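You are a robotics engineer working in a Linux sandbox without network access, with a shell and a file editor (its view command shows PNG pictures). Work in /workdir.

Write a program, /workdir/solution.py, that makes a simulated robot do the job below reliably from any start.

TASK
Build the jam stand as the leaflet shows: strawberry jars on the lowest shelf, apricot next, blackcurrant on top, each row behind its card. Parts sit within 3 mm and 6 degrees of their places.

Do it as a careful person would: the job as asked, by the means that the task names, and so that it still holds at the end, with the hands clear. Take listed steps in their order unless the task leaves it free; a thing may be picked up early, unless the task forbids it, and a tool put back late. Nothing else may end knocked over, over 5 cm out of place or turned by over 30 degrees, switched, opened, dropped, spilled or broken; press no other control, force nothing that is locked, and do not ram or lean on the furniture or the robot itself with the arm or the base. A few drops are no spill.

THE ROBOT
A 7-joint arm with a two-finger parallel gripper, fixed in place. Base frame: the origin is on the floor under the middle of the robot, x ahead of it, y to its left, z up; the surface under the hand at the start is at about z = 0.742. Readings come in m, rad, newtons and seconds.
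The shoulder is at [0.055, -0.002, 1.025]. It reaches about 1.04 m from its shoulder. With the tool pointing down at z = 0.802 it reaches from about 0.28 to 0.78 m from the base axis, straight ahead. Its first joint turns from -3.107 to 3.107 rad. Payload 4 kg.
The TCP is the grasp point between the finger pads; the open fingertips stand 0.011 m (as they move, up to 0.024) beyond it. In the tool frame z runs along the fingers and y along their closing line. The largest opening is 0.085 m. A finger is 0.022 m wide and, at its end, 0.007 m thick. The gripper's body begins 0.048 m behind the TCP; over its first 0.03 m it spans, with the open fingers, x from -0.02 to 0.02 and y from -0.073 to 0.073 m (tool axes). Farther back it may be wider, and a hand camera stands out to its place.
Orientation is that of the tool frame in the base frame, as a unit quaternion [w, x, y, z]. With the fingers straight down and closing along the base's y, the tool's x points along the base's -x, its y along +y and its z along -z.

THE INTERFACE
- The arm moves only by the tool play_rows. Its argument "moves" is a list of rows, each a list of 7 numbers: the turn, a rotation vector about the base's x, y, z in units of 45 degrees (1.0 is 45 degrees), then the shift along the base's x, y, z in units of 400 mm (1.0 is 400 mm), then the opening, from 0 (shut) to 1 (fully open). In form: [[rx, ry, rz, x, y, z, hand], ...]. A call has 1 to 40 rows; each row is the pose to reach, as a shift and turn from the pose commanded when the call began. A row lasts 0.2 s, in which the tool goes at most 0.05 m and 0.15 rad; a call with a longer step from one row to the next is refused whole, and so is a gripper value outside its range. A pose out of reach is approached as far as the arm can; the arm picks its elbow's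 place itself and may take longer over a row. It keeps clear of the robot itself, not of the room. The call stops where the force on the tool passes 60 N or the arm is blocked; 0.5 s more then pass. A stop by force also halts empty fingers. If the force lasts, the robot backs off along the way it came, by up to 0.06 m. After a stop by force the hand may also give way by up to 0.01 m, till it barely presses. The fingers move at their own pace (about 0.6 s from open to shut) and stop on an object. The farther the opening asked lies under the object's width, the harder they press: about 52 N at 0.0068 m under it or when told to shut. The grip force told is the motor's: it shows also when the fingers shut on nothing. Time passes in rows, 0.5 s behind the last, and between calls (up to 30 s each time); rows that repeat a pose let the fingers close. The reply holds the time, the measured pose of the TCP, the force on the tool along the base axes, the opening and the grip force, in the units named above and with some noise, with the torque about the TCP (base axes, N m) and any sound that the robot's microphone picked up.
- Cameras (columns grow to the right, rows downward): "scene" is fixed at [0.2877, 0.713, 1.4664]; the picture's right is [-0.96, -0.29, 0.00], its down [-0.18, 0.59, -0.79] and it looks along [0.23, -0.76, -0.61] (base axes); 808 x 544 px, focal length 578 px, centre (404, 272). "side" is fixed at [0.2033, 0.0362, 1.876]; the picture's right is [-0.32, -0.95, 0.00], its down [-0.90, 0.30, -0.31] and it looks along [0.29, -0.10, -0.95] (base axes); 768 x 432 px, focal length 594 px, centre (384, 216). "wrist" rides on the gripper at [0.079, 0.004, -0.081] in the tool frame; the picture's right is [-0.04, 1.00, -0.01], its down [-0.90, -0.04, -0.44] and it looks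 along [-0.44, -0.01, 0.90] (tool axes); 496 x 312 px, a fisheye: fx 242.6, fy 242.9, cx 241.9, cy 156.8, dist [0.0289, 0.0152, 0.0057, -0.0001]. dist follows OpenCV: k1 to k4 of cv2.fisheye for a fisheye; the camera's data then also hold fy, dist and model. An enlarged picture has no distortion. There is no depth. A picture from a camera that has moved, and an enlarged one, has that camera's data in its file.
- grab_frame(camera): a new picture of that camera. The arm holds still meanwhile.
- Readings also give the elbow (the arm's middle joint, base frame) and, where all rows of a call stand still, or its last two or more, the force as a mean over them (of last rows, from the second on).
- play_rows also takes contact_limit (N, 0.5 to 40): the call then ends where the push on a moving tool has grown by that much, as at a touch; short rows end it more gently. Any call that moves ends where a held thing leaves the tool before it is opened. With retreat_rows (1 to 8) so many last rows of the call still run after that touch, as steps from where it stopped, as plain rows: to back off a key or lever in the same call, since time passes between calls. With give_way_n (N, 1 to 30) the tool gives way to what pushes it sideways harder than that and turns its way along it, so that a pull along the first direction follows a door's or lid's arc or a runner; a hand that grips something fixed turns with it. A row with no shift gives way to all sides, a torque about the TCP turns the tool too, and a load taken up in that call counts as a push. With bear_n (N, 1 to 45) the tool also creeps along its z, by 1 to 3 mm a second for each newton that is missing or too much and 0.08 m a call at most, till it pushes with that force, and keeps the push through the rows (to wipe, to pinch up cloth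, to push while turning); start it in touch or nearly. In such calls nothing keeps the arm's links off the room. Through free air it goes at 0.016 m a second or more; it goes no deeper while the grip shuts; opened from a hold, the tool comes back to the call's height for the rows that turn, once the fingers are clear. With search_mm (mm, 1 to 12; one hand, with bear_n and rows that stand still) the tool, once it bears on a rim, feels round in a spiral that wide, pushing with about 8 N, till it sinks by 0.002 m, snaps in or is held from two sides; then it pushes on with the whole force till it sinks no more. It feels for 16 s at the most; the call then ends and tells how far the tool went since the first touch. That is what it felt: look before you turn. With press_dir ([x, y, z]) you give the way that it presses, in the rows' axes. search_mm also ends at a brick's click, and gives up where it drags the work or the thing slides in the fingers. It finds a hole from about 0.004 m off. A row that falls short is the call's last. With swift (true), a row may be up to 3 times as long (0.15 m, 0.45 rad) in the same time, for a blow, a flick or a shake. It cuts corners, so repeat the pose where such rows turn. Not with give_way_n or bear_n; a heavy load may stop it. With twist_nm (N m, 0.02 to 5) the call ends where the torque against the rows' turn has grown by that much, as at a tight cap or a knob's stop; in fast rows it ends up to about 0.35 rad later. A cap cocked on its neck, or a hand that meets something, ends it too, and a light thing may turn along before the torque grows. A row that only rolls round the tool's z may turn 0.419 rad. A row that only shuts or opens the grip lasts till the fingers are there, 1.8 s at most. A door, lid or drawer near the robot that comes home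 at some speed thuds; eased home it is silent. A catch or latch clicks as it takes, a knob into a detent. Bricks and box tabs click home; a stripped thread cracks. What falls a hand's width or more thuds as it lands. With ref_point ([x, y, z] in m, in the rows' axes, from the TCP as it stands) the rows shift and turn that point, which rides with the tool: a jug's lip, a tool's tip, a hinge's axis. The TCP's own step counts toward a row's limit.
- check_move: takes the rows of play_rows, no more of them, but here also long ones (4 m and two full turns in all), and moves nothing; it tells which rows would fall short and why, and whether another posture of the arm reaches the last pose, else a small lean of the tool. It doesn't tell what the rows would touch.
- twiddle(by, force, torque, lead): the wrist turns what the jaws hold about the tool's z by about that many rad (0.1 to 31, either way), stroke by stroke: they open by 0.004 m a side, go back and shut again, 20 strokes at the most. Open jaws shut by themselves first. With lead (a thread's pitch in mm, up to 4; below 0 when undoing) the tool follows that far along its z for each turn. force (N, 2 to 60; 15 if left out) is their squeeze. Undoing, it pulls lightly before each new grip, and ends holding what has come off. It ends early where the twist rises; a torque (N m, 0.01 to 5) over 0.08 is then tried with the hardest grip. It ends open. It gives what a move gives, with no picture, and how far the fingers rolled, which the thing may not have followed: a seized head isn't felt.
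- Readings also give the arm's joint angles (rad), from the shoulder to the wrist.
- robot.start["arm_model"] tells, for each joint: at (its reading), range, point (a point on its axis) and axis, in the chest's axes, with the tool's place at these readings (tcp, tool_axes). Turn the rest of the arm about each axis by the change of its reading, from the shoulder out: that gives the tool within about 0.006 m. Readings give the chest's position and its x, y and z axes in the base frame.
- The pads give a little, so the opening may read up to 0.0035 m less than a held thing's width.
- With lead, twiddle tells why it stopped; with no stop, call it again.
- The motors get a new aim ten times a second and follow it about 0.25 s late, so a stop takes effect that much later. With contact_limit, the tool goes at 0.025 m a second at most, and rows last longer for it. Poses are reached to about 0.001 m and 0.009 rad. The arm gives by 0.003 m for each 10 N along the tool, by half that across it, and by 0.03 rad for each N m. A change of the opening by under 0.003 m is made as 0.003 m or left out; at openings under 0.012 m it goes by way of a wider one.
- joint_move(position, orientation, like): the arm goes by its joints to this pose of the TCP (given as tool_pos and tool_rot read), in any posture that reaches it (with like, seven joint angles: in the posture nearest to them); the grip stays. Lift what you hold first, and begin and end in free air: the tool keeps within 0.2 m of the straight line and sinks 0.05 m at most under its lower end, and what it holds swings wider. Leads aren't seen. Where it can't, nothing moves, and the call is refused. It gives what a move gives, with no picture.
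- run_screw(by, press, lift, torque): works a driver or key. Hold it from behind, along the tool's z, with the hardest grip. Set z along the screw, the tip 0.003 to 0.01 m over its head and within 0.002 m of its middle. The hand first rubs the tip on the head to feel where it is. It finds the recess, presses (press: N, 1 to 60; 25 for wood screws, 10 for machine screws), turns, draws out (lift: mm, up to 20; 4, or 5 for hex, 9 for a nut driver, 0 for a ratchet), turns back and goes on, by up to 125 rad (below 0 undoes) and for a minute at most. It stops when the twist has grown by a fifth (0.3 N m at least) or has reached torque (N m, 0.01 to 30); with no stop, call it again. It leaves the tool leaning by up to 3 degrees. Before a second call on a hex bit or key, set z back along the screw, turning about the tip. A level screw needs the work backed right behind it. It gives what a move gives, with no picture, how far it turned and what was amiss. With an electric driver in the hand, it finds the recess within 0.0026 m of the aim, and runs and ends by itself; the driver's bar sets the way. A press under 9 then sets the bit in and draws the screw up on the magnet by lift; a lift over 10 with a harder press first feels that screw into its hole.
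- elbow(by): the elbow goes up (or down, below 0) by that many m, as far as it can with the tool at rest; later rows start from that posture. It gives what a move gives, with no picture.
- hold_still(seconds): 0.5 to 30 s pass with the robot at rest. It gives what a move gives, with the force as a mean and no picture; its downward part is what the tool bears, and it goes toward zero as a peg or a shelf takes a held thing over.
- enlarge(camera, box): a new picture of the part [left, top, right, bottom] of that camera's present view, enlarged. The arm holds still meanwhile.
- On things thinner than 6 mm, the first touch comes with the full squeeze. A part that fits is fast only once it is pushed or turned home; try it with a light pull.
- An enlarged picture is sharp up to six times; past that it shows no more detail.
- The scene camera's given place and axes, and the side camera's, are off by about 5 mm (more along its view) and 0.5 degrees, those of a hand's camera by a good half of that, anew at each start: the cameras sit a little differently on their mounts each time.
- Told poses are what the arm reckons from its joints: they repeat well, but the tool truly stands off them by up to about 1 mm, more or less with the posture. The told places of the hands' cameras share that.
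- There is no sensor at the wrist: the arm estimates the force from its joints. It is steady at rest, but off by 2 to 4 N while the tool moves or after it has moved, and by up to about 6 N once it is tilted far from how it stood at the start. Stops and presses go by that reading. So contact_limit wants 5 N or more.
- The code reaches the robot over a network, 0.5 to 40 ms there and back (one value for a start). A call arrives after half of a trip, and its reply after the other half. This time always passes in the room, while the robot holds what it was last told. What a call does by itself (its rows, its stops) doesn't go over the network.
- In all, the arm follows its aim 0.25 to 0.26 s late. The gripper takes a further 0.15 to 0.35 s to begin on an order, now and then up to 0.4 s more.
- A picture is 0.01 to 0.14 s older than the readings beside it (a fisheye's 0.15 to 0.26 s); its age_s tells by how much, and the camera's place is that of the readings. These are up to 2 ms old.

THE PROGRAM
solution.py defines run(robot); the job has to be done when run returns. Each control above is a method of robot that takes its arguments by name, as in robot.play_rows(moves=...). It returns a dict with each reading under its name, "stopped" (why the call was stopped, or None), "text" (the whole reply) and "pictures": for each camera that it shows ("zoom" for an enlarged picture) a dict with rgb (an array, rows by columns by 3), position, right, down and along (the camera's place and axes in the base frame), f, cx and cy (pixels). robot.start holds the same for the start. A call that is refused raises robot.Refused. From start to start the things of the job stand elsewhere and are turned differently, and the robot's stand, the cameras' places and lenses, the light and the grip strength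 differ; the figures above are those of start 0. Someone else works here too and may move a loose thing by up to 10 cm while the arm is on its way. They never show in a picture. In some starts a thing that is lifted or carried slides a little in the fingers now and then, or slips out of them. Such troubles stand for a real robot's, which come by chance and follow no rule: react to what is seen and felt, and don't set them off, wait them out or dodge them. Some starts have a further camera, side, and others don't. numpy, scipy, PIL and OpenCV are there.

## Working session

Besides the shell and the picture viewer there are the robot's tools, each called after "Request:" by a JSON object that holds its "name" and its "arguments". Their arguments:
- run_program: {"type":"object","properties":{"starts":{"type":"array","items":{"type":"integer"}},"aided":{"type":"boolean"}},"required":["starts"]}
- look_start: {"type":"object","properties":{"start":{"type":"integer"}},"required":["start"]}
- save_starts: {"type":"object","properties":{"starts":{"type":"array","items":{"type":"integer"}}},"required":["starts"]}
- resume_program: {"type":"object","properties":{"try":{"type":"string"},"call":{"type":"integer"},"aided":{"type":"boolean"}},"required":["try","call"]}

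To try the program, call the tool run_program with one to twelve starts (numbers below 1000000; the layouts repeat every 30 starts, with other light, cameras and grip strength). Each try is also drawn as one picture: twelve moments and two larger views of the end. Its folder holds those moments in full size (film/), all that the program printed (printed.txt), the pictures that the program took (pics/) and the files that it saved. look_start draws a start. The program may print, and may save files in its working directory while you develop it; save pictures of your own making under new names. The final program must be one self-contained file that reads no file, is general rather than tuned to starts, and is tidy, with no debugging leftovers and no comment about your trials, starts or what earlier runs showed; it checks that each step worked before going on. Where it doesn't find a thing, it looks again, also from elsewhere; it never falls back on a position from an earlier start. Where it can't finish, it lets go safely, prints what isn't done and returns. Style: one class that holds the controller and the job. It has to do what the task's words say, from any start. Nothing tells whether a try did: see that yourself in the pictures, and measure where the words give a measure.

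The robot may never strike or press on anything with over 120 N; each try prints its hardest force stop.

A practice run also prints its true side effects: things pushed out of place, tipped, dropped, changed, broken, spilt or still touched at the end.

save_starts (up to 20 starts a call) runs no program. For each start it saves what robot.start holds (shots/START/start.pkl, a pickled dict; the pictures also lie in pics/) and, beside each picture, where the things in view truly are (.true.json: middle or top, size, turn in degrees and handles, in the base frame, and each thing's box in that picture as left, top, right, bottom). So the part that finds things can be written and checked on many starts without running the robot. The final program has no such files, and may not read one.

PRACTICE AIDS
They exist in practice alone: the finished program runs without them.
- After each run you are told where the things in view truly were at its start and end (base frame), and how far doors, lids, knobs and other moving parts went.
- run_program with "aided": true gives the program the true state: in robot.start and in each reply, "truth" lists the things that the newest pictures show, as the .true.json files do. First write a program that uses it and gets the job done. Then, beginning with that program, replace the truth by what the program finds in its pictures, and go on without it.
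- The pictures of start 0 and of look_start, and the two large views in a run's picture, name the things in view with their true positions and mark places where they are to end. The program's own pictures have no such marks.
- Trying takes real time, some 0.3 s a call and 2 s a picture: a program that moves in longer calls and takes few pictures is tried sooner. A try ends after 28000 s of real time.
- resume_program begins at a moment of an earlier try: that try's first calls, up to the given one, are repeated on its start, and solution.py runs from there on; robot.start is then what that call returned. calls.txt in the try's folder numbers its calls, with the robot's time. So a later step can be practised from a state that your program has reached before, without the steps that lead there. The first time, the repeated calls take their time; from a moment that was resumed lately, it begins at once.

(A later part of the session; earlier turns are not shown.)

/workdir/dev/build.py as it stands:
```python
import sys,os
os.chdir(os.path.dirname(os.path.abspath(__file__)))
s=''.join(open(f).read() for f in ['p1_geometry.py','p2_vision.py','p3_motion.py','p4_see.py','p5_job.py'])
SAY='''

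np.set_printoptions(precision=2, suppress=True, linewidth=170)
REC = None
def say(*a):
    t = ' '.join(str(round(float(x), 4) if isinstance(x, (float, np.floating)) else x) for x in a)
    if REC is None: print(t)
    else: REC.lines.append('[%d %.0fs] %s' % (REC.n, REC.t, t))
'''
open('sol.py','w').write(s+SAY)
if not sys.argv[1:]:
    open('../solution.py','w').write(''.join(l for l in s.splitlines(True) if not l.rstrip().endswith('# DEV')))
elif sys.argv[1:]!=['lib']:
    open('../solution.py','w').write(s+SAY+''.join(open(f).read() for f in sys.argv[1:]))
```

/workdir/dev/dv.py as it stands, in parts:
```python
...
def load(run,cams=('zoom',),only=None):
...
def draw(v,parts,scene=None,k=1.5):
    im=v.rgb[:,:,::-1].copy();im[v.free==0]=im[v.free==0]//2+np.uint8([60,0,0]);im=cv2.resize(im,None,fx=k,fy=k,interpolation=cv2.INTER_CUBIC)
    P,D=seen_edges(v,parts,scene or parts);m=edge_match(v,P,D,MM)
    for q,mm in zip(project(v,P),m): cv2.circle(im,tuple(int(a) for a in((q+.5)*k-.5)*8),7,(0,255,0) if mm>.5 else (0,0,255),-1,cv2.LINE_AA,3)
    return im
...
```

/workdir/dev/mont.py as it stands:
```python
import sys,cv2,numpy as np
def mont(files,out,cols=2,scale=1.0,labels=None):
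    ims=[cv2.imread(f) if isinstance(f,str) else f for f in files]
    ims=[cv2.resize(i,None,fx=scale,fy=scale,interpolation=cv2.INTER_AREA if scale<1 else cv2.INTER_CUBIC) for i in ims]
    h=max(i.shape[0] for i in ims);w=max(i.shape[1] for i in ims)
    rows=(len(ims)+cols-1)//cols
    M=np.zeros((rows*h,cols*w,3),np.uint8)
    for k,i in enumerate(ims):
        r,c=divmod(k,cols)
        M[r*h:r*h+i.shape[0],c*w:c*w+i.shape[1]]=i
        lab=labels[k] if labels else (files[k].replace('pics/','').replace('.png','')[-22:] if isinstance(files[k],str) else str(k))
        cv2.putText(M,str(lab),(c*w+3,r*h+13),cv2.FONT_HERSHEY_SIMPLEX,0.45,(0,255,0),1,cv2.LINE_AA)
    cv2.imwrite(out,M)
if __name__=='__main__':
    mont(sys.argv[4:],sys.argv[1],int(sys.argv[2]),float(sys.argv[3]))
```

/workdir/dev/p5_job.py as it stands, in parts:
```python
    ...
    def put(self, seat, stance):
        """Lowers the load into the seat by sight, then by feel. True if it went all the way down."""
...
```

```bash
cd /workdir/dev && cat hooks.py rep.py tr.py sv.py fin.py dv.py; ls /workdir /workdir/dev
```

```text
# ======================= development recorder (not part of the final program)
import pickle, traceback, time as _time
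class Rec:
    def __init__(s, robot):
        s._r = robot; s.start = robot.start; s.Refused = robot.Refused; s.log = []; s.lines = []; s.states = {}; s.n = 0; s.t = 0; s._add('start', {}, robot.start)
    def _add(s, name, kw, r):
        q = dict(r); q['pictures'] = {c: {**p, 'rgb': None} for c, p in r['pictures'].items()}
        s.t = r.get('time', s.t); s.truth = r.get('truth')
        s.log.append((name, kw, q))
    def __getattr__(s, name):
        def call(**kw):
            r = getattr(s._r, name)(**kw); s.n += 1; s._add(name, kw, r); return r
        return call
_look = JamStand.look
def look(self, *a, **k):
    v = _look(self, *a, **k)
    REC.states[REC.n] = pickle.dumps({k: x for k, x in vars(self).items() if k not in ('robot', 'views')})
    return v
JamStand.look = look
_run = run
def run(robot):
    global REC
    REC = Rec(robot); t0 = _time.time()
    try: _run(REC)
    except Exception: print(traceback.format_exc()[-500:])
    pickle.dump(REC.log, open('log.pkl', 'wb')); pickle.dump(REC.states, open('states.pkl', 'wb'))
    open('trace.txt', 'w').write('\n'.join(REC.lines) + '\n')
    print('real %.0f cpu %.0f' % (_time.time() - t0, _time.process_time()))
# short report of what was unusual in each run
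import sys,re,glob
for d in sorted(sum((glob.glob('../runs/'+a+'*') if '_' not in a else ['../runs/'+a] for a in sys.argv[1:]),[]),key=lambda d:(d[:11],int(d.split('start')[1]))):
    print('==',d[8:]);cur='';pk=[];mult=[]
    for l in open(d+'/trace.txt'):
        l=l.rstrip();n=l.split()[0][1:];t=l.split('] ',1)[1].strip() if '] ' in l else ''
        if ' cost ' in t:
            cur=t.split()[0];pk=[cur,n,0];mult.append(pk)
            if float(t.split('cost ')[1].split()[0])>9 or 'seat' not in t: print('  ',n,t[:100])
        elif t.startswith('poke'): pk[2]+=1
        elif t.startswith('TROUBLE'): print('  ',n,t)
        elif t.startswith('find again'): print('  ',n,re.sub(r' +',' ',t)[:130])
        elif t.startswith('stop') and 'changed by' not in t: print('  ',n,cur,re.sub(r' +',' ',t)[:70])
        elif t.startswith('gauge'):
            a,b=map(float,t.split()[1:3]);v=list(map(float,t.split('[')[1].rstrip(']').split()))
            if (0<b<.55) or (b>a+.08 and (max(map(abs,v[:3]))>1.5 or abs(v[4])>20)): print('  ',n,cur,re.sub(r' +',' ',t))
        elif t.startswith('locate'):
            sc=float(t.split()[3]);v=list(map(float,t.split('[')[1].rstrip(']').split()))
            if sc<.52 or max(map(abs,v[:2]))>2.3: print('  ',n,re.sub(r' +',' ',t))
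    print('   pokes:',[(a,int(b),c) for a,b,c in mult if c>1])
import sys,pickle,numpy as np
np.set_printoptions(precision=1,suppress=True,linewidth=200)
L=pickle.load(open(f'../runs/{sys.argv[1]}/log.pkl','rb'));a,b=int(sys.argv[2]),int(sys.argv[3])
for i in range(a,min(b+1,len(L))):
    n,kw,r=L[i]
    if 'tool_pos' in r:
        tp=np.array(r['tool_pos'])
        print(i,n,len(kw.get('moves',[])),{k:v for k,v in kw.items() if k not in('moves','seconds')},'t',r['time'],tp*1000,'F',np.array(r['contact_force']),'M',r['moment'],'w %.1f'%(r['grip_width']*1000),r['grasp_force'],r['stopped'] or '',*[l for l in r['text'].split('\n') if 'sound' in l or 'heard' in l])
    elif r.get('truth'):
        T=r['truth'];T=T['things'] if isinstance(T,dict) and 'things' in T else T
        T=sorted(T,key=lambda t:np.linalg.norm(t['centre'][:2]-tp[:2]))
        print(i,n,len(T),[(t['name'],t['centre'],t['yaw'],t['tilt']) for t in T[:int(sys.argv[4]) if sys.argv[4:] else 1]])
from dv import *
run='../runs/'+sys.argv[1];ns=[int(a) for a in sys.argv[3:]]
V,L=load(run,only=ns);S=pickle.load(open(run+'/states.pkl','rb'));ims=[]
for v in V:
    if sys.argv[2]=='raw' or v.n not in S: ims.append(v.rgb[:,:,::-1].copy());continue
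    st=pickle.loads(S[v.n]);v.pose=v.told@st['mount']
    if st['load']: st['load'].pose=st['tool']@st['held']
    ims.append(draw(v,st['scene'],k=1))
mont(ims,'a.png',3,1,[v.n for v in V])
# crops of the stand from the last tour of each run
from dv import *
ims=[];lab=[]
for r in sys.argv[2:]:
    run='../runs/'+r;S=pickle.load(open(run+'/states.pkl','rb'));ns=sorted(S)[-8:]
    V,L=load(run,only=ns);st=pickle.loads(S[ns[-1]]);b=st['seats'][0].part;c3=to_world(b,[0,0,.09]);C=[]
    for v in V:
        c=project(v,c3);rr=v.focal*0.19/((c3-v.pose[:3,3])@v.pose[:3,2]);k=200/rr
        M=np.array([[k,0,200-k*c[0]],[0,k,200-k*c[1]]])
        C.append((np.linalg.norm(c-[248,200]),cv2.warpAffine(v.rgb[:,:,::-1].copy(),M,(400,400),flags=cv2.INTER_CUBIC)))
    C.sort(key=lambda c:c[0]);ims+=[c[1] for c in C[:int(sys.argv[1])]];lab+=[r]*int(sys.argv[1])
mont(ims,'a.png',4,1,lab)
from sol import *
import sol,pickle,glob,json,time,sys
from mont import mont
np.set_printoptions(precision=3,suppress=True,linewidth=170)
def tool_of(r):
    w,x,y,z=r['tool_rot'];return motion(np.r_[r['tool_pos'],Rotation.from_quat([x,y,z,w]).as_rotvec()])
def load(run,cams=('zoom',),only=None):
    L=pickle.load(open(run+'/log.pkl','rb'));V=[];F={c:iter(sorted(glob.glob(f'{run}/pics/*_{c}.png'),key=lambda f:int(f.split('/')[-1].split('_')[0]))) for c in cams}
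    for i,(n,kw,r) in enumerate(L):
        if 'tool_pos' in r: last=r
        for c,p in r['pictures'].items():
            if c in cams: f=next(F[c])
            if c in cams and (only is None or i in only):
                p=dict(p,rgb=cv2.imread(f)[:,:,::-1]);v=new_view(p);v.tool=tool_of(last);v.opening=last['grip_width'];v.n=i
                if kw.get('camera')=='wrist': mask_hand(v,v.tool,v.opening)
                V.append(v)
    for c,p in L[0][2]['pictures'].items():
        f=glob.glob(f'{run}/pics/000_{c}.png')
        if f: p['rgb']=cv2.imread(f[0])[:,:,::-1]
    return V,L
KIND={'jam stand base':'base','stepped side':'side','sign post':'post','jar shelf':'shelf','flavour card':'card'}
def truth(s):
    T=json.load(open(f'../shots/{s%30}/pics/000_scene.true.json'))['things'];sc=[t for t in T if 'base' in t['name']][0]['size'][0]/.25
    return [new_part(KIND.get(t['name'],'jar'),shift(*t['centre'][:2],t['foot_top_z'][0])@turn(np.radians(t['yaw'])*Z),sc) for t in T]
def draw(v,parts,scene=None,k=1.5):
    im=v.rgb[:,:,::-1].copy();im[v.free==0]=im[v.free==0]//2+np.uint8([60,0,0]);im=cv2.resize(im,None,fx=k,fy=k,interpolation=cv2.INTER_CUBIC)
    P,D=seen_edges(v,parts,scene or parts);m=edge_match(v,P,D,MM)
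    for q,mm in zip(project(v,P),m): cv2.circle(im,tuple(int(a) for a in((q+.5)*k-.5)*8),7,(0,255,0) if mm>.5 else (0,0,255),-1,cv2.LINE_AA,3)
    return im
def job(L): return JamStand(SimpleNamespace(start=L[0][2]))
/workdir:
dev
pics
runs
shots
solution.py
start0

/workdir/dev:
a.png
a0.png
a1.png
a12.png
a19.png
a2.png
a21.png
a3.png
a4.png
a6.png
b.png
b19.png
b3.png
b6.png
build.py
c.png
dv.py
e1.py
e2.py
ed.py
explore_base.py
fin.py
g2.py
geofit.py
hooks.py
ims.pkl
job_survey.py
mont.py
o1.txt
o2.txt
old1
p1_geometry.py
p2_vision.py
p3_motion.py
p4_see.py
p5_job.py
rep.py
sol.py
state0.pkl
state1.pkl
state19.pkl
state2.pkl
state3.pkl
state4.pkl
state6.pkl
sv.py
t1.py
t2.py
t3.py
t4.py
t5.py
t6.py
t7.py
t8.py
t9.py
tr.py
vis0.py
```

```bash
cd /workdir/dev && for s in 4 5 6; do echo == $s; grep -n -m45 -E "side None|poke|closed|gauge|trim|TROUBLE|stop|locate base" ../runs/012_start$s/trace.txt | grep -v "changed by" | cut -d: -f2- | sed -E 's/ +/ /g' | cut -c1-150 | head -24; done
```

```text
== 4
[24 30s] side None seat cost 6.15 [ 0. 20.41 51.57] pitch 40
[29 67s] trim [ 0.08 -0.13 -0.59 0.14 -0.48 -0.34] [ 0.08 -0.13 -0.59]
[32 73s] closed 16.0 16.1 [ 0.19 0.08 -0.6 0.32 -1.69 -2.63]
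[36 79s] gauge 0.75 0.88 [-0.33 -0.01 0.58 -7.99 -8.4 4.01]
[36 79s] locate base 1 0.92 [-1.17 0.27 0.87]
[38 82s] trim [-0.09 0.41 -0.27 -0.13 0.47 -0.12] [ 0.07 0.41 -0.47]
[39 84s] poke (0, 0) err [ 0.45 0.32 10.28 0.33 0.02 -3.63] [ 1.6 -3.9 2.9]
[40 86s] poke (1, 0) err [ 1.32 0.07 10.62 -0.34 -0.08 -3.42] [-0.1 -2.6 3.5]
[41 88s] poke (-1, 0) err [-1.72 0.51 10.75 6.61 0.73 -3.5 ] [ 1. -2.8 4.2]
[42 90s] poke (0, 1) err [ 0.62 0.7 10.42 -2.17 -0.95 -1.66] [ 0.2 -2.3 3.8]
[43 92s] poke (0, -1) err [ 0.58 -1.15 10.22 -2.21 -0.28 -3.53] [ 0.6 -2.9 3.9]
[44 94s] poke (1, 1) err [ 1.14 0.62 10.54 -2.4 0.92 -1. ] [-0.1 -1.9 3.6]
[45 96s] poke (-1, 1) err [-1.65 1.9 10.4 10.3 1.81 -5.15] [ 0.1 -1.8 2.1]
[46 98s] poke (1, -1) err [ 1.04 -0.61 10.47 2.37 -2.45 3.97] [-0.5 -1.8 2.6]
[47 100s] poke (-1, -1) err [-1.58 0.03 10.5 10.25 1.01 3. ] [-0.7 -1.2 4. ]
[51 103s] gauge 0.86 0.87 [-0.08 -0.25 0.19 2.43 -4.33 -3.11]
[51 103s] locate base 1 0.91 [0.31 0.17 0.01]
[53 106s] trim [-0.15 0.37 -0.48 0.3 -0.29 -0.02] [-0.25 0.26 -0.35]
[54 108s] poke (0, 0) err [-0.46 0.18 10.56 8.52 0.27 -1.53] [ 0.2 -2.3 2.7]
[55 110s] poke (1, 0) err [ 1.91 0.04 10.77 4.34 -2.11 -2.21] [ 0.3 -1.5 2.8]
[56 112s] poke (-1, 0) err [-2.85 0.85 10.61 6.84 -1.14 -4.18] [ 0.5 -1.5 3.7]
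[57 114s] poke (0, 1) err [-0.89 2.98 10.52 10.17 2.35 -0.75] [-0.1 -1.6 4.7]
[58 116s] poke (0, -1) err [ 0.2 -2.51 8.63 -10.8 4.01 -12.47] [ 1.7 -1.3 3.6]
[59 119s] poke (1, 1) err [ 1.22 1.69 10.18 -4.8 5.79 -3.53] [ 1.3 -2.4 3. ]
== 5
[24 30s] side None seat cost 0.64 [ 0. 18.4 46.49] pitch 1
[29 66s] trim [ 0.04 -0.58 -0.02 -0.45 0.09 0.11] [ 0.04 -0.58 -0.02]
[32 72s] closed 14.5 14.5 [ 0.39 0.03 -0.14 -1.58 2.35 0.99]
[36 82s] gauge 0.83 0.84 [-0.23 -0.12 0.21 1.87 -2.96 2. ]
[36 82s] locate base 1 0.92 [-0.05 0.28 2.02]
[38 84s] trim [ 0.11 0.46 -0.14 0.02 -0.04 0.2 ] [ 0.09 0.42 -0.14]
[39 86s] poke (0, 0) err [0.28 0.07 0.21 2.35 0. 1.71] [-0.3 -1.2 1.5]
[44 92s] locate base 1 0.95 [-0.37 -0.24 -1.43]
[44 92s] side None seat cost 1.23 [ 0. 18.4 46.49] pitch 10
[49 98s] trim [-0.04 0.12 0.07 0.15 0.04 0.43] [-0.04 0.12 0.07]
[52 103s] closed 14.5 14.5 [-0.17 0.15 -0.49 -0.57 0.95 3.56]
[56 112s] gauge 0.79 0.8 [ 0.31 -0.07 0.71 -0.09 2.58 -0.96]
[56 112s] locate base 2 0.86 [ 0.9 0.56 -2.42]
[58 116s] trim [ 0.16 -0.18 -0.01 -0.23 -0.15 -0.39] [ 0.08 -0.09 0.01]
[59 118s] poke (0, 0) err [ 0.07 0.02 3.14 0.69 -2.2 -1.06] [ 0.8 -0.3 2.3]
[60 120s] poke (1, 0) err [ 2.24 0.38 13.04 0.69 -2.2 -1.06] [-1. -0.7 -0.1]
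[61 122s] poke (-1, 0) err [-0.31 -0.06 3.34 0.46 -0.05 0.75] [-0.4 -0.1 0.9]
[62 125s] poke (0, 1) err [0.11 0.76 3.15 0.25 1.93 0.58] [-1.3 -0.2 1.7]
[63 128s] poke (0, -1) err [ 0.06 -0.87 3.11 2.23 2.14 0.56] [-0.7 -0.4 0.7]
[64 130s] poke (1, 1) err [ 1.38 0.53 3.2 2.46 -0.01 -1.25] [-0.5 0.1 0.3]
[65 133s] poke (-1, 1) err [ 0.16 0.73 3.33 1.11 -6.17 -0.71] [0.4 1.8 1.2]
[66 135s] poke (1, -1) err [ 0.42 -1.88 12.36 -5.46 -0.85 -1.18] [-1. 1.2 2.1]
[67 137s] poke (-1, -1) err [ -0.93 -2.77 11.02 -17.5 -2.29 -3.26] [ 0.7 -0.3 1.3]
[71 140s] gauge 0.8 0.81 [ 0.35 -0.05 0.64 -0.35 4.16 -1.21]
== 6
[24 30s] side None seat cost 0.48 [ 0. 18.19 45.96] pitch 1
[29 67s] trim [-0.23 0.66 0.02 0.19 -0.13 -0.39] [-0.23 0.66 0.02]
[31 68s] trim [-0.04 -0.56 0.02 0.19 -0.13 -0.39] [-0.04 -0.56 0.02]
[34 74s] closed 14.4 14.4 [-0.1 -0.69 -0.25 1.67 -1.1 -3.36]
[38 81s] gauge 0.79 0.84 [ 0.85 0. -0.26 0.23 7.41 -0.92]
[38 81s] locate base 1 0.92 [-0.08 -0.19 -0.34]
[40 84s] trim [ 0. -0.35 -0.03 -0.08 -0.56 0.22] [-0.28 -0.28 0.06]
[41 86s] poke (0, 0) err [ 0.34 0.09 -0.01 -2.87 -0.44 -0.05] [-1.2 -0.2 -1. ]
[46 92s] locate base 1 0.9 [-0.34 0.05 -1.32]
[46 92s] side None seat cost 7.65 [ 0. 18.19 45.96] pitch 20
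[51 99s] trim [-0.57 -0.31 -0.3 -0.31 0.3 -0.18] [-0.57 -0.31 -0.3 ]
[54 104s] closed 14.4 14.4 [-0.28 -0.35 -0.55 -2.68 2.61 -1.54]
[58 115s] gauge 0.89 0.91 [-0.41 0.17 -0.01 -3.37 -2.66 -1.2 ]
[58 115s] locate base 2 0.89 [0.66 0.91 3.67]
[60 118s] trim [-0.14 0.34 0.01 -0.58 0.03 -0.13] [-0.12 0.66 0.01]
[62 120s] trim [-0.39 -0.22 -0.07 -0.58 0.03 -0.13] [-0.37 0.1 -0.07]
[63 122s] poke (0, 0) err [ 1.8 -0.04 9.19 -2.21 4.23 -2.69] [-1.6 -0.8 1.6]
[64 124s] poke (1, 0) err [ 3.68 -0.65 9.27 -3.65 -2.15 -3.51] [-0.4 -1.5 -0.3]
[65 126s] poke (-1, 0) err [ 1.75 -0.84 9.29 -2.87 -9.99 -2.16] [ 0.1 -1.1 -0.5]
[66 128s] poke (0, 1) err [ 2.12 0.5 9.18 -1.75 -2.32 -5.6 ] [-0.7 -1. -0.3]
[67 131s] poke (0, -1) err [ 2.65 -1.58 9.19 -2.87 -7.02 3.39] [ 0.5 -1. -0.2]
[68 133s] poke (1, 1) err [ 3.15 0.28 9.22 -3.65 0.83 2.04] [-0.2 -1.8 -0.7]
[69 135s] poke (-1, 1) err [ 1.06 0.51 9.12 -3.65 0.83 2.04] [ 0.3 -0.8 -0.4]
[70 137s] poke (1, -1) err [ 3.55 -1.71 9. -3.06 -5.06 3.05] [-1. -1.2 -0.2]
```

```bash
cd /workdir/dev && python3 - <<'E'
import pickle,numpy as np
np.set_printoptions(precision=1,suppress=True,linewidth=200)
L=pickle.load(open('../runs/012_start5/log.pkl','rb'))
for i in (27,28,36,44,47,48,56,71):
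    n,kw,r=L[i]
    T=r.get('truth')
    if not T: print(i,n,'none');continue
    T=T['things'] if isinstance(T,dict) else T
    j=i
    while 'tool_pos' not in L[j][2]: j-=1
    print(i,n,L[j][2]['tool_pos'],[(t['name'][:8],t['centre'],t['foot_top_z'],t['yaw'],t['tilt']) for t in T if 'side' in t['name'] or 'base' in t['name']])
E
python3 tr.py 012_start5 49 60 | cut -c1-220
```

```text
27 enlarge [0.3421, 0.2382, 0.8673] [('jam stan', [0.376, 0.415, 0.758], [0.742, 0.773], 78.0, 0), ('stepped ', [0.209, 0.242, 0.79], [0.742, 0.838], -124.0, 0), ('stepped ', [0.326, 0.246, 0.79], [0.742, 0.838], -112.0, 0)]
28 play_rows [0.342, 0.2382, 0.8673] [('jam stan', [0.376, 0.415, 0.758], [0.742, 0.773], 78.0, 0), ('stepped ', [0.209, 0.242, 0.79], [0.742, 0.838], -124.0, 0), ('stepped ', [0.326, 0.246, 0.79], [0.742, 0.838], -112.0, 0)]
36 enlarge [0.3436, 0.3192, 0.8453] [('jam stan', [0.376, 0.415, 0.758], [0.742, 0.773], 78.0, 0), ('stepped ', [0.209, 0.242, 0.79], [0.742, 0.838], -124.0, 0), ('stepped ', [0.362, 0.315, 0.833], [0.785, 0.882], 78.0, 0)]
44 enlarge [0.3443, 0.3193, 0.8756] [('jam stan', [0.376, 0.415, 0.758], [0.742, 0.773], 78.0, 0), ('stepped ', [0.209, 0.242, 0.79], [0.742, 0.838], -124.0, 0), ('stepped ', [0.363, 0.316, 0.798], [0.75, 0.846], 78.0, 0)]
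47 enlarge [0.2257, 0.2299, 0.8674] [('jam stan', [0.376, 0.415, 0.758], [0.742, 0.773], 78.0, 0), ('stepped ', [0.209, 0.242, 0.79], [0.742, 0.838], -124.0, 0), ('stepped ', [0.363, 0.316, 0.798], [0.75, 0.846], 78.0, 0)]
48 play_rows [0.2256, 0.2299, 0.8674] [('jam stan', [0.376, 0.415, 0.758], [0.742, 0.773], 78.0, 0), ('stepped ', [0.209, 0.242, 0.79], [0.742, 0.838], -124.0, 0), ('stepped ', [0.363, 0.316, 0.798], [0.75, 0.846], 78.0, 0)]
56 enlarge [0.3822, 0.5151, 0.8451] [('jam stan', [0.376, 0.415, 0.758], [0.742, 0.773], 78.0, 0), ('stepped ', [0.403, 0.511, 0.83], [0.782, 0.879], 78.0, 0), ('stepped ', [0.363, 0.316, 0.798], [0.75, 0.846], 78.0, 0)]
71 enlarge [0.3837, 0.5151, 0.8444] [('jam stan', [0.376, 0.415, 0.758], [0.742, 0.773], 78.0, 0), ('stepped ', [0.405, 0.511, 0.83], [0.782, 0.878], 78.0, 0), ('stepped ', [0.362, 0.315, 0.798], [0.75, 0.846], 78.0, 0)]
49 hold_still 0 {} t 98.0 [225.6 229.9 867.4] F [-0.3  1.  -0.6] M [-0.23, -0.05, 0.28] w 30.0 0.6 
50 play_rows 14 {'contact_limit': 7} t 101.3 [225.6 230.  801.4] F [0.3 0.4 1.3] M [-0.19, -0.04, 0.1] w 30.0 0.1 
51 play_rows 1 {} t 102.4 [225.6 229.9 801.4] F [0.4 0.5 1.5] M [0.06, 0.14, 0.05] w 14.5 59.3 
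52 hold_still 0 {} t 103.4 [225.4 230.  801.5] F [-0.5  0.9  1.3] M [-0.22, -0.05, -0.02] w 14.5 59.5 
53 play_rows 3 {} t 104.5 [225.6 229.8 831.7] F [-1.  -0.8 -2.4] M [0.08, -0.08, -0.15] w 14.5 59.5 
54 play_rows 28 {} t 111.5 [382.1 515.1 844.2] F [-0.1  0.6  2.2] M [-0.03, 0.06, 0.09] w 14.5 59.4 
55 hold_still 0 {} t 112.5 [382.2 515.1 845.1] F [0.  0.4 2.5] M [0.0, 0.06, 0.09] w 14.5 59.5 
56 enlarge 16 [('stepped side', [0.403, 0.511, 0.83], 78.0, 0)]
57 play_rows 6 {'contact_limit': 7} t 114.6 [383.5 515.6 822.6] F [1.2 0.1 2.3] M [-0.02, 0.15, 0.17] w 14.5 59.0 
58 hold_still 0 {} t 115.6 [383.5 515.6 822.9] F [1.2 0.1 2.2] M [-0.03, 0.17, 0.17] w 14.5 59.1 
59 play_rows 7 {'contact_limit': 7} t 117.6 [383.7 515.7 812.4] F [ 0.8 -0.3  2.3] M [-0.23, 0.33, 0.05] w 14.5 59.8 stopped in row 7: the force on the tool changed by as much as was asked; the commanded pose now lies on
60 play_rows 11 {'contact_limit': 7} t 120.0 [383.8 517.9 822.3] F [-1.  -0.7 -0.1] M [0.03, 0.03, -0.08] w 14.5 59.4 stopped in row 10: the force on the tool changed by as much as was asked; the commanded pose now lies 
```

```bash
cd /workdir/dev && cat > tt.py <<'E'
# truth of named things at given calls: tt.py run word,word n...
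import pickle,sys,numpy as np
L=pickle.load(open(f'../runs/{sys.argv[1]}/log.pkl','rb'));W=sys.argv[2].split(',')
for i in map(int,sys.argv[3:]):
    T=L[i][2].get('truth')
    if not T: continue
    T=T['things'] if isinstance(T,dict) else T
    j=i
    while 'tool_pos' not in L[j][2]: j-=1
    print(i,L[j][2]['tool_pos'],*[f"{t['name'].split()[-1]}{t['centre']}z{t['foot_top_z'][0]} y{t['yaw']} t{t['tilt']};" for t in T if any(w in t['name'] for w in W)])
E
cat > tg.sh <<'E'
#!/bin/bash
# tg.sh run a b [pattern]: trace lines between calls a and b
awk -v a=$2 -v b=$3 '{n=substr($1,2)+0; if(n>=a&&n<=b)print}' ../runs/$1/trace.txt | grep -v "changed by" | grep -E "${4:-.}" | sed -E 's/ +/ /g; s/^\[([0-9]+) [0-9]+s\]/\1/' | cut -c1-${W:-130}
E
chmod +x tg.sh; ./tg.sh 012_start4 60 140 | grep -v trim; python3 tt.py 012_start4 base,side 27 36 51 66; grep -E "adjust" ../runs/012_start4/trace.txt
```

```text
60 poke (-1, 1) err [-2.75 2.73 10.25 12.81 2.78 -7.13] [ 0.4 -2.7 2.7]
61 poke (1, -1) err [ 1.53 -2.57 10.65 -2.62 2.79 -0.34] [ 0. -2.6 4.1]
62 poke (-1, -1) err [-3.62 -1.43 10.57 9.54 7.29 3.11] [ 0.9 -1.1 3. ]
63 TROUBLE the side did not go into its place
66 gauge 0.81 0.83 [ 0.38 -0.27 -0.29 3.38 3.54 -3.79]
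69 poke (0, 0) err [-0.32 0.44 -0.06 10.2 2.4 -0.78] [ 1.7 -3.1 3. ]
97 locate base 1 0.9 [ 1.02 -0.43 -0.59]
97 locate rack 6 0.83 [-0.11 0.06 -1.47]
97 locate shelf 1 0.85 [-0.17 0.02 0.51]
97 locate shelf 1 0.89 [-0.25 0.03 0.14]
97 locate shelf 1 0.87 [-0.27 -0.03 0.43]
97 locate side 1 0.81 [ 0.04 -0.29 -1.81]
97 locate side 1 0.78 [-0.18 -0.02 2.21]
97 locate post 1 0.79 [-0.12 0.18 -0. ]
97 locate post 1 0.78 [-0.03 0.11 -0. ]
97 locate card 1 0.84 [-0.33 0.18 0.36]
97 locate card 1 0.81 [-0.43 0.07 -3.1 ]
97 locate card 1 0.81 [-0.32 0.1 -0.84]
97 locate sign 1 0.85 [-0.28 0.06 -1.23]
97 locate jar 1 0.77 [0.04 0.06 0. ]
97 locate jar 1 0.79 [0.43 0.07 0. ]
97 locate jar 1 0.76 [ 0.11 -0.02 -0. ]
97 locate jar 1 0.72 [ 0.11 0.15 -0. ]
97 locate jar 1 0.73 [-0.04 0.11 -0. ]
97 locate jar 1 0.71 [ 0.08 0.05 -0. ]
97 locate jar 1 0.69 [ 0.07 0.12 -0. ]
97 locate jar 1 0.71 [ 0.09 0.08 -0. ]
97 locate jar 1 0.69 [-0.02 0.15 -0. ]
97 jar hues [-1.51 -1.5 -1.5 -0.01 -0. -0. 0.45 0.45 0.47]
97 card hues [-1.44 0.04 0.46]
97 side None seat cost 6.18 [ 0. 20.41 51.57] pitch 39
100 locate side 1 0.86 [-0.6 0.37 2.48]
105 closed 16.4 16.1 [ 0.24 0.42 -0.18 -2.26 -3.39 -0.72]
109 gauge 0.73 0.86 [-0.03 -0.05 0.15 -9.44 -4.48 4.09]
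109 locate base 1 0.91 [-0.78 0.06 1.25]
112 poke (0, 0) err [-0.73 -0.05 10.69 9.6 -0.25 0.87] [ 0.4 -2.1 2.4]
113 poke (1, 0) err [ 1.42 0.13 10.67 -0.42 -1.37 0.52] [ 0.9 -2.5 2.7]
114 poke (-1, 0) err [-1.29 0.3 10.67 10.01 2.38 -0.55] [ 1.1 -2. 2.4]
115 poke (0, 1) err [ 0.82 1.28 9.94 1.29 1.47 -6.86] [ 1.6 -2.2 1.4]
116 poke (0, -1) err [-0.8 -0.92 10.59 10.01 2.38 -0.55] [ 1. -1.6 2.1]
117 poke (1, 1) err [ 1.08 0.93 10.03 -5.14 1.32 -2.59] [ 0.4 -1.7 2.9]
118 poke (-1, 1) err [-1.18 1.51 10.81 7.24 3.95 0.2 ] [ 1.6 -1.2 3.3]
119 poke (1, -1) err [ 1.26 -0.83 10.34 1.67 -3.04 -0.03] [ 0.3 -1.9 3.8]
120 poke (-1, -1) err [-1.49 -0.5 10.65 10.68 -3.25 -2.52] [ 0.5 -2.9 2.7]
124 gauge 0.86 0.86 [-0.19 -0.27 0.17 4.98 -3.48 -3.27]
124 locate base 1 0.92 [-0.25 0.35 0.61]
127 poke (0, 0) err [-0.73 1.27 10.69 10.03 2.37 -1.15] [ 1.9 -2.3 3.1]
128 poke (1, 0) err [ 2.11 0.13 10.77 1.24 0.71 0.68] [ 0.7 -2.7 2.4]
129 poke (-1, 0) err [-2.83 0.27 10.5 12.12 0.7 -1.7 ] [ 1.2 -2.7 2.8]
130 poke (0, 1) err [-0.98 2.21 10.89 8.74 -2.14 -6.99] [ 1. -1.9 2.4]
131 poke (0, -1) err [-0.78 -2.52 10.91 7.93 -1.67 -2.38] [ 0.6 -2. 1.6]
132 poke (1, 1) err [ 2.01 1.82 10.69 -0.41 -1.38 -0.08] [ 1. -1.3 3.5]
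133 poke (-1, 1) err [-2.78 1.91 10.72 10.43 -0.72 -4.35] [ 2.4 -1.6 3.1]
134 poke (1, -1) err [ 1.64 -2.46 10.41 -2.36 -0.26 -3.95] [ 1.2 -3. 4.5]
135 poke (-1, -1) err [-2.86 -1.9 10.65 8.48 0.4 -8.21] [ 0.4 -1.9 3.2]
136 TROUBLE the side did not go into its place
139 gauge 0.81 0.83 [ 0.11 -0.22 -0.24 4.53 4.33 -3.06]
27 [0.3185, 0.3173, 0.8687] base[0.52, 0.514, 0.752]z0.735 y-104.0 t0; side[0.311, 0.328, 0.788]z0.735 y-141.0 t0; side[0.293, 0.237, 0.788]z0.735 y-135.0 t0;
36 [0.5521, 0.6185, 0.8405] base[0.52, 0.514, 0.752]z0.735 y-104.0 t0; side[0.54, 0.622, 0.833]z0.779 y-103.0 t2; side[0.293, 0.237, 0.788]z0.735 y-135.0 t0;
51 [0.5498, 0.6191, 0.8408] base[0.52, 0.514, 0.752]z0.735 y-104.0 t0; side[0.537, 0.622, 0.833]z0.779 y-103.0 t1; side[0.293, 0.237, 0.788]z0.735 y-135.0 t0;
66 [0.3182, 0.3173, 0.8413] base[0.52, 0.514, 0.752]z0.735 y-104.0 t0; side[0.31, 0.327, 0.834]z0.779 y-140.0 t1; side[0.293, 0.237, 0.788]z0.735 y-135.0 t0;
[24 30s] adjust 4 0.7397 1.074 [-0.45 -1.19  0.34  2.67  1.66 -6.27]
[24 30s] adjust 8 0.7361 1.074 [-0.07 -2.07  3.78  1.52  1.79 -6.42]
[24 30s] adjust 8 0.7349 1.0744 [ 0.21 -2.5   5.12  1.28  1.76 -5.75]
```

```bash
cd /workdir/dev && grep -n "post None" ../runs/012_start3/trace.txt | cut -c1-100; n=$(grep -m1 "post None" ../runs/012_start3/trace.txt | sed -E 's/^\[([0-9]+).*/\1/'); ./tg.sh 012_start3 $n $((n+135)) | grep -v -E "trim|locate (jar|shelf|side|card|sign)|hues" | head -70
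```

```text
242:[409 689s] post None seat cost 1.55 [  0.     0.   141.28] pitch 1
255:[434 726s] post None seat cost 2.14 [  0.     0.   141.28] pitch 10
366:[539 921s] post None seat cost 6.02 [  0.     0.   160.55] pitch 50
391:[574 995s] post None seat cost 5.06 [  0.     0.   160.55] pitch 50
417:[612 1071s] post None seat cost 6.24 [  0.     0.   141.28] pitch 40
445:[650 1155s] post None seat cost 6.25 [  0.     0.   141.28] pitch 40
473:[688 1239s] post None seat cost 6.22 [  0.     0.   141.28] pitch 40
502:[726 1322s] post None seat cost 5.35 [  0.     0.   141.28] pitch 40
529:[767 1399s] post None seat cost 6.24 [  0.     0.   141.28] pitch 40
558:[805 1482s] post None seat cost 7.29 [  0.     0.   141.28] pitch 50
409 locate base 17 0.87 [-0.36 0.14 0.6 ]
409 post None seat cost 1.55 [ 0. 0. 141.28] pitch 1
412 locate post 1 0.82 [-0.63 -0.08 0. ]
419 closed 12.5 12.8 [ 0.44 -0.83 -0.37 1.35 3.77 -2.11]
423 gauge 0.79 0.82 [-0.63 -0.46 -0.04 2.12 -5.67 -0.09]
423 locate base 18 0.83 [0.19 0.92 1.16]
429 poke (0, 0) err [ 0.3 0.1 -0.11 0.22 -0.7 -5.19] [3.5 1.3 1.9]
434 locate base 18 0.81 [-0.01 0.29 0.05]
434 locate post 1 0.84 [0.31 0.75 0. ]
434 post None seat cost 2.14 [ 0. 0. 141.28] pitch 10
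437 locate post 1 0.68 [-0.61 0.77 0. ]
444 closed 12.9 12.8 [-0.56 0.07 -0.33 -1.85 0.65 2.29]
448 gauge 0.81 0.83 [-0.74 0.16 0.31 -0.89 -4.89 0.14]
448 locate base 19 0.8 [ 0.76 -0.01 0.61]
453 poke (0, 0) err [-0.67 0.01 18.64 -1.38 -0.97 2.99] [2. 0.7 2.9]
454 poke (1, 0) err [-0.88 0.5 18.74 -3.35 -0.66 2.81] [ 0.9 -0.4 1.2]
455 poke (-1, 0) err [-0.04 -0.17 18.64 0.76 -1.3 1.19] [ 1.6 -1.7 2.2]
456 poke (0, 1) err [-0.31 -1.34 18.74 0.76 -1.3 1.19] [ 1.5 -0.6 2.8]
457 poke (0, -1) err [ 0.37 -1.18 18.74 1.06 0.67 1.22] [ 1.8 -0.8 2.6]
458 poke (1, 1) err [ 1.21 -1.01 18.74 -1.38 -0.97 2.99] [2.8 0.7 2.3]
459 poke (-1, 1) err [ 1.16 -1.02 18.74 1.06 0.67 1.22] [ 2.2 -0.7 2. ]
460 poke (1, -1) err [ 2.16 0.33 18.65 -1.52 -2.96 0.99] [ 1.8 -0.3 1.5]
461 poke (-1, -1) err [ 3.29 -0.44 18.65 2.42 -3.58 1.34] [ 3.2 -0.8 2.6]
465 gauge 0.81 0.81 [ 1.68 0.25 -0.43 -1.29 11.18 0.19]
465 locate base 19 0.79 [ 0.03 -0.32 0.16]
470 poke (0, 0) err [-0.62 0.19 18.62 0.35 9.02 0.68] [1.6 0.2 2.6]
471 poke (1, 0) err [-1.54 0.67 18.72 -5.76 9.8 2.44] [1.2 1.6 2.9]
472 poke (-1, 0) err [-1.45 1.04 18.42 2.63 10.68 0.88] [2.2 0. 2.3]
473 poke (0, 1) err [-1.99 -0.74 18.63 -2.26 5.22 0.76] [ 1.3 -0.7 2.3]
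474 poke (0, -1) err [-1.84 0. 18.32 -3.28 11.6 0.36] [1.3 1.9 0.7]
475 poke (1, 1) err [-3.41 0.55 18.45 -1.52 -2.96 0.83] [0.8 0.6 1.5]
476 poke (-1, 1) err [-4.01 -0.92 18.43 8.22 7.79 1.37] [ 2.4 -0.4 2.2]
477 poke (1, -1) err [-2.48 0.55 18.42 -7.73 10.11 2.27] [2.5 1.5 3.2]
478 poke (-1, -1) err [-0.99 -0.58 18.32 1.99 6.58 1.14] [ 1.9 -1.7 1.2]
479 TROUBLE the post did not go into its place
482 gauge 0.66 0.74 [ -8.58 -0.55 7.23 5.85 -98.15 0.58]
485 poke (0, 0) err [-0.37 0.27 11.92 -4.68 -2.08 -0.68] [1.7 1.3 3. ]
486 poke (1, 0) err [-0.76 -0.77 12.02 -4.68 -2.08 -0.68] [3.7 0.5 1.7]
487 poke (-1, 0) err [ 0.08 0.97 11.72 -4.68 -2.08 -0.68] [2.1 0.7 3.3]
488 poke (0, 1) err [ 1.18 -0.36 11.92 -3.95 -3.94 -0.66] [2.9 0.8 2.1]
489 poke (0, -1) err [-1.02 -0.34 11.82 -4.68 -2.08 -0.68] [2. 1.2 1.6]
490 poke (1, 1) err [ 0.06 -2.66 11.91 -1.35 -5.07 -0.56] [1.9 0.2 3.1]
491 poke (-1, 1) err [ 1.04 -0.59 11.73 -1.7 1.24 -0.55] [2.2 1.2 2.2]
492 poke (1, -1) err [-2.47 -0.18 11.83 0.16 1.98 -0.48] [2.3 0.5 1.8]
493 poke (-1, -1) err [-1.11 0.68 11.83 -1.7 1.24 -0.55] [2.1 0.4 3.2]
497 gauge 0.74 0.82 [ 5.02 -0.38 8.11 2.43 45.87 -0.26]
503 poke (0, 0) err [-0.46 -0.74 11.74 -2.43 3.1 -0.58] [2.9 1.8 2.7]
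504 poke (1, 0) err [-1.16 -1.29 11.73 0.16 1.98 -0.48] [2.9 1.1 1.2]
505 poke (-1, 0) err [ 1.4 1.1 11.53 0.16 1.98 -0.48] [3.1 1. 2.5]
506 poke (0, 1) err [ 1.62 -2.24 11.63 -1.7 1.24 -0.55] [2.2 0. 2.1]
507 poke (0, -1) err [-1.54 0.4 11.53 -1.77 1.21 1.31] [2.7 1.8 2.7]
508 poke (1, 1) err [ 0.33 -3.04 11.73 0.16 1.98 -0.48] [2.7 0.6 2.2]
509 poke (-1, 1) err [ 2.71 -1.36 11.33 -1.7 1.24 -0.55] [2.1 0.3 2.3]
510 poke (1, -1) err [-2.9 -0.45 11.83 0.16 1.98 -0.48] [1.4 0.9 3.4]
511 poke (-1, -1) err [ 0.09 2.48 11.63 -1.7 1.24 -0.55] [2.2 1.1 2.8]
539 locate base 19 0.76 [-0.84 -0.61 -0.1 ]
539 locate rack 1 0.86 [ 0.3 -0.24 -0.45]
539 locate post 1 0.78 [-0.96 -0.37 0. ]
539 locate post 1 0.27 [ -3.16 -5.24 -332.48]
539 find again post [0.14 0.23 0.03 0.02 0.08 0.05 0.58 0.6 0.52 0.48 0.56 0.49 0.52 0.47 0.46 0.51 0.48 0.35 0.48 0.07] (array([7
539 post None seat cost 6.02 [ 0. 0. 160.55] pitch 50
542 locate post 1 0.4 [ 0.6 -1.83 -2.57]
```

```bash
cd /workdir/dev && python3 tt.py 012_start3 post 437 448 465 482 497 539; python3 tr.py 012_start3 442 453 | cut -c1-150; python3 tt.py 012_start2 post 414 425 440;  ./tg.sh 012_start2 410 446 | grep -v trim
```

```text
437 [0.7465, 0.0327, 0.9768] post[0.545, 0.305, 0.839]z0.747 y-76.0 t0; post[0.748, 0.031, 0.835]z0.744 y165.0 t0;
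448 [0.6293, 0.1802, 0.9528] post[0.545, 0.305, 0.839]z0.747 y-76.0 t0; post[0.625, 0.179, 0.871]z0.78 y46.0 t0;
465 [0.6282, 0.1801, 0.9532] post[0.545, 0.305, 0.839]z0.747 y-76.0 t0; post[0.626, 0.179, 0.871]z0.78 y46.0 t2;
482 [0.7451, 0.035, 0.9631] post[0.545, 0.305, 0.839]z0.747 y-76.0 t0; post[0.749, 0.032, 0.882]z0.79 y166.0 t0;
497 [0.7478, 0.03, 0.9687] post[0.545, 0.305, 0.839]z0.747 y-76.0 t0; post[0.745, 0.033, 0.887]z0.796 y167.0 t6;
539 [0.6259, -0.2511, 1.0799] post[0.545, 0.305, 0.839]z0.747 y-76.0 t0; post[0.794, -0.042, 0.769]z0.76 y-146.0 t90;
442 play_rows 12 {'contact_limit': 7} t 739.2 [744.9  33.8 916.8] F [1.4 0.  2.8] M [0.1, 0.44, -0.07] w 28.4 0.0 
443 play_rows 1 {} t 741.0 [744.7  33.8 917.2] F [2.1 0.4 2.9] M [0.05, 0.57, -0.1] w 12.9 30.4 
444 hold_still 0 {} t 742.1 [744.7  33.8 917.2] F [2.2 0.3 2.9] M [0.06, 0.57, -0.11] w 12.9 30.8 
445 play_rows 3 {} t 743.2 [744.9  33.7 948. ] F [2.7 1.7 0.8] M [-0.32, 0.36, -0.06] w 12.9 31.1 
446 play_rows 22 {} t 748.7 [629.5 180.1 952.5] F [ 2.2 -0.4  1.4] M [0.08, 0.19, 0.17] w 12.9 30.5 
447 hold_still 0 {} t 749.7 [629.3 180.2 952.8] F [ 2.4 -0.2  1.6] M [0.04, 0.2, 0.17] w 12.9 30.6 
448 enlarge 16 [('sign post', [0.625, 0.179, 0.871], 46.0, 0)]
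449 play_rows 6 {'contact_limit': 7} t 752.6 [630.3 180.  931.6] F [ 2.5 -0.7  1.2] M [0.12, 0.38, -0.09] w 12.9 30.5 
450 hold_still 0 {} t 753.6 [630.3 180.  931.3] F [ 2.3 -0.4  1.1] M [0.08, 0.35, -0.06] w 12.9 30.3 
451 play_rows 1 {'contact_limit': 7} t 754.5 [629.6 180.1 931.7] F [2.9 0.5 1.1] M [-0.18, 0.25, -0.06] w 12.9 30.4 
452 hold_still 0 {} t 755.6 [629.6 179.9 931.2] F [3.1 0.5 0.9] M [-0.11, 0.24, -0.05] w 12.9 31.0 
453 play_rows 11 {'contact_limit': 7} t 757.5 [630.3 179.9 920.4] F [2.  0.7 2.9] M [-0.2, 0.05, 0.01] w 12.9 30.2 stopped in row 7: the force on the 
414 [0.5341, -0.3944, 0.9522] post[0.533, -0.263, 0.835]z0.746 y-10.0 t0; post[0.535, -0.396, 0.832]z0.743 y-39.0 t0;
425 [0.3958, -0.2092, 0.948] post[0.533, -0.263, 0.835]z0.746 y-10.0 t0; post[0.396, -0.209, 0.886]z0.797 y-35.0 t0;
440 [0.3915, -0.214, 0.9519] post[0.533, -0.263, 0.835]z0.746 y-10.0 t0; post[0.395, -0.209, 0.892]z0.802 y-31.0 t6;
413 locate base 18 0.75 [0.09 0.03 1. ]
413 locate post 1 0.77 [ 0.04 -1.1 0. ]
413 post None seat cost 0.99 [ 0. 0. 138.7] pitch 1
416 locate post 1 0.82 [ 0.33 -0.88 0. ]
421 closed 12.6 12.6 [ 0.25 -0.1 -0.58 0.84 -1.82 0.24]
425 gauge 0.73 0.82 [ 6.5 -0.38 3.67 1.87 80.81 0.52]
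425 locate base 19 0.81 [-0.34 -0.25 0.27]
428 poke (0, 0) err [ 1. -0.83 21.05 -2.39 -1.49 -3.47] [-1.1 1. 0.1]
429 poke (1, 0) err [ 0.74 0.22 20.95 -2.39 -1.49 -3.47] [-1.4 1.4 0.7]
430 poke (-1, 0) err [ 0.42 -0.88 20.75 -2.39 -1.49 -3.47] [-1.8 1.9 0.3]
431 poke (0, 1) err [-1.11 -0.13 20.25 -2.39 -1.49 -3.47] [-1.1 1. -0.1]
432 poke (0, -1) err [ 0.86 0.56 20.55 -2.39 -1.49 -3.47] [-1. 0.7 -0.4]
433 poke (1, 1) err [-0.79 0.96 20.15 -2.39 -1.49 -3.47] [-1. 1.4 0.4]
434 poke (-1, 1) err [-0.46 -1.02 20.05 -2.39 -1.49 -3.47] [-2. 1. -0.1]
435 poke (1, -1) err [ 0.86 1.12 19.75 -4.17 -0.58 -3.54] [-2. 0.8 -1.4]
436 poke (-1, -1) err [ 1.91 -0.04 19.65 -2.39 -1.49 -3.47] [-1.7 0.5 0.7]
440 gauge 0.59 0.75 [ -7.73 0.7 0.56 -4.99 -30.77 0.37]
440 locate base 19 0.8 [-0.17 -0.09 -0.26]
445 poke (0, 0) err [ 1.13 -0.58 2.66 -1.65 -0.94 -3.35] [-0.2 1.7 -0.4]
```

```bash
cd /workdir/dev && export OMP_NUM_THREADS=1 OPENBLAS_NUM_THREADS=1 && python3 build.py lib && python3 - <<'E'
from dv import *
S=pickle.load(open('../runs/012_start3/states.pkl','rb'))
for n in (27,412,423,437,448):
    st=pickle.loads(S[n])
    print(n,'tool',st['tool'][:3,3],[p.pose[:3,3] for p in st['scene'] if p.kind=='post'],st['table'],st['size'])
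    if st['load']: print(st['load'].held[:3,3],st['load'].hold.grasp[:3,3],st['load'].pick.lean[:3,3],st['load'].put.lean[:3,3],st['load'].hold.pads)
E
python3 tr.py 012_start3 412 429 | cut -c1-150
```

```text
27 tool [0.34  0.044 0.874] [array([0.716, 0.074, 0.746]), array([0.747, 0.03 , 0.746])] 0.7402319261194807 1.0703372956861759
412 tool [0.718 0.074 0.957] [array([0.718, 0.074, 0.746]), array([0.747, 0.031, 0.764])] 0.7402319261194807 1.0703372956861759
423 tool [0.546 0.304 0.954] [array([0.717, 0.074, 0.746]), array([0.747, 0.031, 0.764])] 0.7402319261194807 1.0703372956861759
[ 0.001 -0.     0.153] [-0.     0.     0.154] [0. 0. 0.] [0. 0. 0.] [0.    0.    0.141]
437 tool [0.747 0.033 0.977] [array([0.546, 0.306, 0.749]), array([0.747, 0.031, 0.764])] 0.7402319261194807 1.0703372956861759
448 tool [0.629 0.18  0.953] [array([0.546, 0.306, 0.749]), array([0.747, 0.032, 0.764])] 0.7402319261194807 1.0703372956861759
[ 0.024 -0.     0.151] [-0.002  0.     0.153] [0. 0. 0.] [0. 0. 0.] [0.    0.    0.141]Traceback (most recent call last):
  File "/workdir/dev/tr.py", line 11, in <module>
    T=sorted(T,key=lambda t:np.linalg.norm(t['centre'][:2]-tp[:2]))
  File "/workdir/dev/tr.py", line 11, in <lambda>
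    T=sorted(T,key=lambda t:np.linalg.norm(t['centre'][:2]-tp[:2]))
                                                           ^^
NameError: name 'tp' is not defined. Did you mean: 't'?
```

```bash
cd /workdir/dev && W=200 ./tg.sh 012_start3 24 409 "post|TROUBLE|find again" | head; for s in 5 6 7; do echo $s; W=220 ./tg.sh 012_start$s 24 2000 "locate post|find again post" | head -8; done
```

```text
272 TROUBLE the jar is no longer where it was
298 locate post 1 0.64 [ 1.12 -0.17 0. ]
298 locate post 1 0.45 [-1.08 0.86 -0. ]
298 find again post [ 0.04 -0.01 0.03 0.01 0.08 0.04 0.09 0. 0.06 0.01 0.05 0.08 0.07 0.09 0.12 0.14 0.05 0.13 0.11 0.23 0.12 0.07 0.21 0.37 0.52] (array([747.28, 31.3 , 855.21]), array([ 0., -0., 1.]
298 find again jar [0.03 0.06 0.16 0.8 0.73 0.25 0.34 0.19 0.18 0.14 0.13 0.59 0.73 0.57 0.73 0.19 0.4 0.18 0.73 0.13 0.16 0.13 0.12 0.15 0.13 0.14 0.09 0.18 0.07] (array([522.31, -75.83, 761.42]), ar
409 post None seat cost 1.55 [ 0. 0. 141.28] pitch 1
5
116 locate post 1 0.83 [ 0.05 0.11 -0. ]
116 locate post 1 0.85 [-0.03 0.19 0. ]
454 locate post 1 0.87 [ 0.42 -0.1 0. ]
6
124 locate post 1 0.73 [-0.57 -0.81 0. ]
124 locate post 1 0.71 [-0.62 -0.95 -0. ]
203 locate post 1 0.38 [-0.06 -0.1 0. ]
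203 locate post 1 0.31 [ 0.03 -0.07 0. ]
203 find again post [ 0.02 -0.02 0.06 0.08 0.02 -0.01 0.07 0.04 0.05 0.45 0.41 0.43 0.42 0.29 0.4 0.28 0.39 0.13 0.34 0.25 0.27 0.27 0.41 0.25 0.32 0.16 0.09] None
203 find again post [ 0.02 -0.02 0.03 0.1 0.09 0.02 -0.05 0.01 -0. 0.38 0.4 0.17 0.32 0.06 -0.01 0.04 -0.03 0.24 0.27 0.03 0.04 0.34 0.32 0.06 0.1 0.05 0.01] None
229 find again post [ 0.16 0.24 0.18 0.51 0.23 0.27 0.03 -0.01 0.36 0.39 0.08 0.04 0.07 0.04 0.32 0.29 0.05 0.05 0.31 0.21 0.04 0.02 0.36 0.25 0.16 0.04] (array([301.56, 757.08, 834.39]), array([ 0.32, -0. , 0.95]))
229 find again post [0.23 0.08 0.06 0.03 0.03 0.1 0.17 0.27 0.34 0.36 0.39 0.33 0.28 0.07 0.07 0.29 0.33 0.31 0.08 0.07 0.06 0.03 0.28 0.27 0.04 0.07] None
7
352 locate post 1 0.5 [ 1.15 0.06 -0. ]
352 locate post 1 0.82 [-0.12 0.14 -0. ]
352 find again post [ 0.27 0.06 0.12 0.05 -0. 0.03 0.02 0.05 0.11 0.57 0.55 0.41 0.35 0.61 0.53 0.39 0.33 0.42 0.44 0.45 0.38 0.43 0.39 0.76 0.34 0.49 0.36] (array([ 907.93, -211.89, 870.38]), array([1., 0., 0.]))
```

```bash
cd /workdir/dev && export OMP_NUM_THREADS=1 OPENBLAS_NUM_THREADS=1 && cat > sv.py <<'E'
# sv.py raw|fit run:n ...   (crop=x0,y0,x1,y1 as env C, zoom env K)
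from dv import *
import os
ims=[];lab=[];k=float(os.environ.get('K',1))
for a in sys.argv[2:]:
    r,ns=a.split(':');run='../runs/'+r;ns=[int(n) for n in ns.split(',')]
    V,L=load(run,only=ns);S=pickle.load(open(run+'/states.pkl','rb'))
    for v in V:
        if sys.argv[1]=='raw' or v.n not in S: im=cv2.resize(v.rgb[:,:,::-1].copy(),None,fx=k,fy=k,interpolation=cv2.INTER_CUBIC)
        else:
            st=pickle.loads(S[v.n]);v.pose=v.told@st['mount']
            if st['load']: st['load'].part.pose=st['tool']@st['load'].held
            im=draw(v,st['scene'],k=k)
        if 'C' in os.environ:
            x0,y0,x1,y1=[int(int(q)*k) for q in os.environ['C'].split(',')];im=im[y0:y1,x0:x1].copy()
        ims.append(im);lab.append(r[-2:]+':'+str(v.n))
mont(ims,'a.png',int(os.environ.get('N',3)),1,lab)
E
sed -i 's/^for i in range(a,/tp=np.zeros(3)\nfor i in range(a,/' tr.py
python3 sv.py raw 012_start2:425 012_start5:465 012_start3:423; ./tg.sh 012_start5 451 500 "gauge|closed|\(0, 0\)"; python3 tt.py 012_start5 post 454 465 480
```

```text
461 closed 11.2 11.6 [-0.21 0.85 -0.37 1.41 -4.24 0.36]
465 gauge 0.65 0.84 [ -6.35 1.08 -8.1 -8.37 -32.1 -0.36]
471 poke (0, 0) err [ 0.55 -0.69 31.23 -2.79 -4.06 -2.21] [-1.4 -1.1 0. ]
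483 gauge 0.77 0.79 [ 0.64 -0.04 0.14 0.62 3.79 -0.08]
489 poke (0, 0) err [-0.23 -0.97 31.23 -4.82 -4.01 -3.46] [-0.2 -1. 0.5]
454 [0.5599, 0.3554, 0.9428] post[0.562, 0.355, 0.83]z0.747 y-95.0 t0; post[0.608, 0.342, 0.83]z0.747 y-50.0 t0;
465 [0.2664, 0.3666, 0.9401] post[0.267, 0.367, 0.882]z0.799 y-76.0 t0; post[0.608, 0.342, 0.83]z0.747 y-50.0 t0;
480 [0.2694, 0.3656, 0.914] post[0.271, 0.367, 0.856]z0.773 y-76.0 t1; post[0.608, 0.342, 0.83]z0.747 y-50.0 t0;
```

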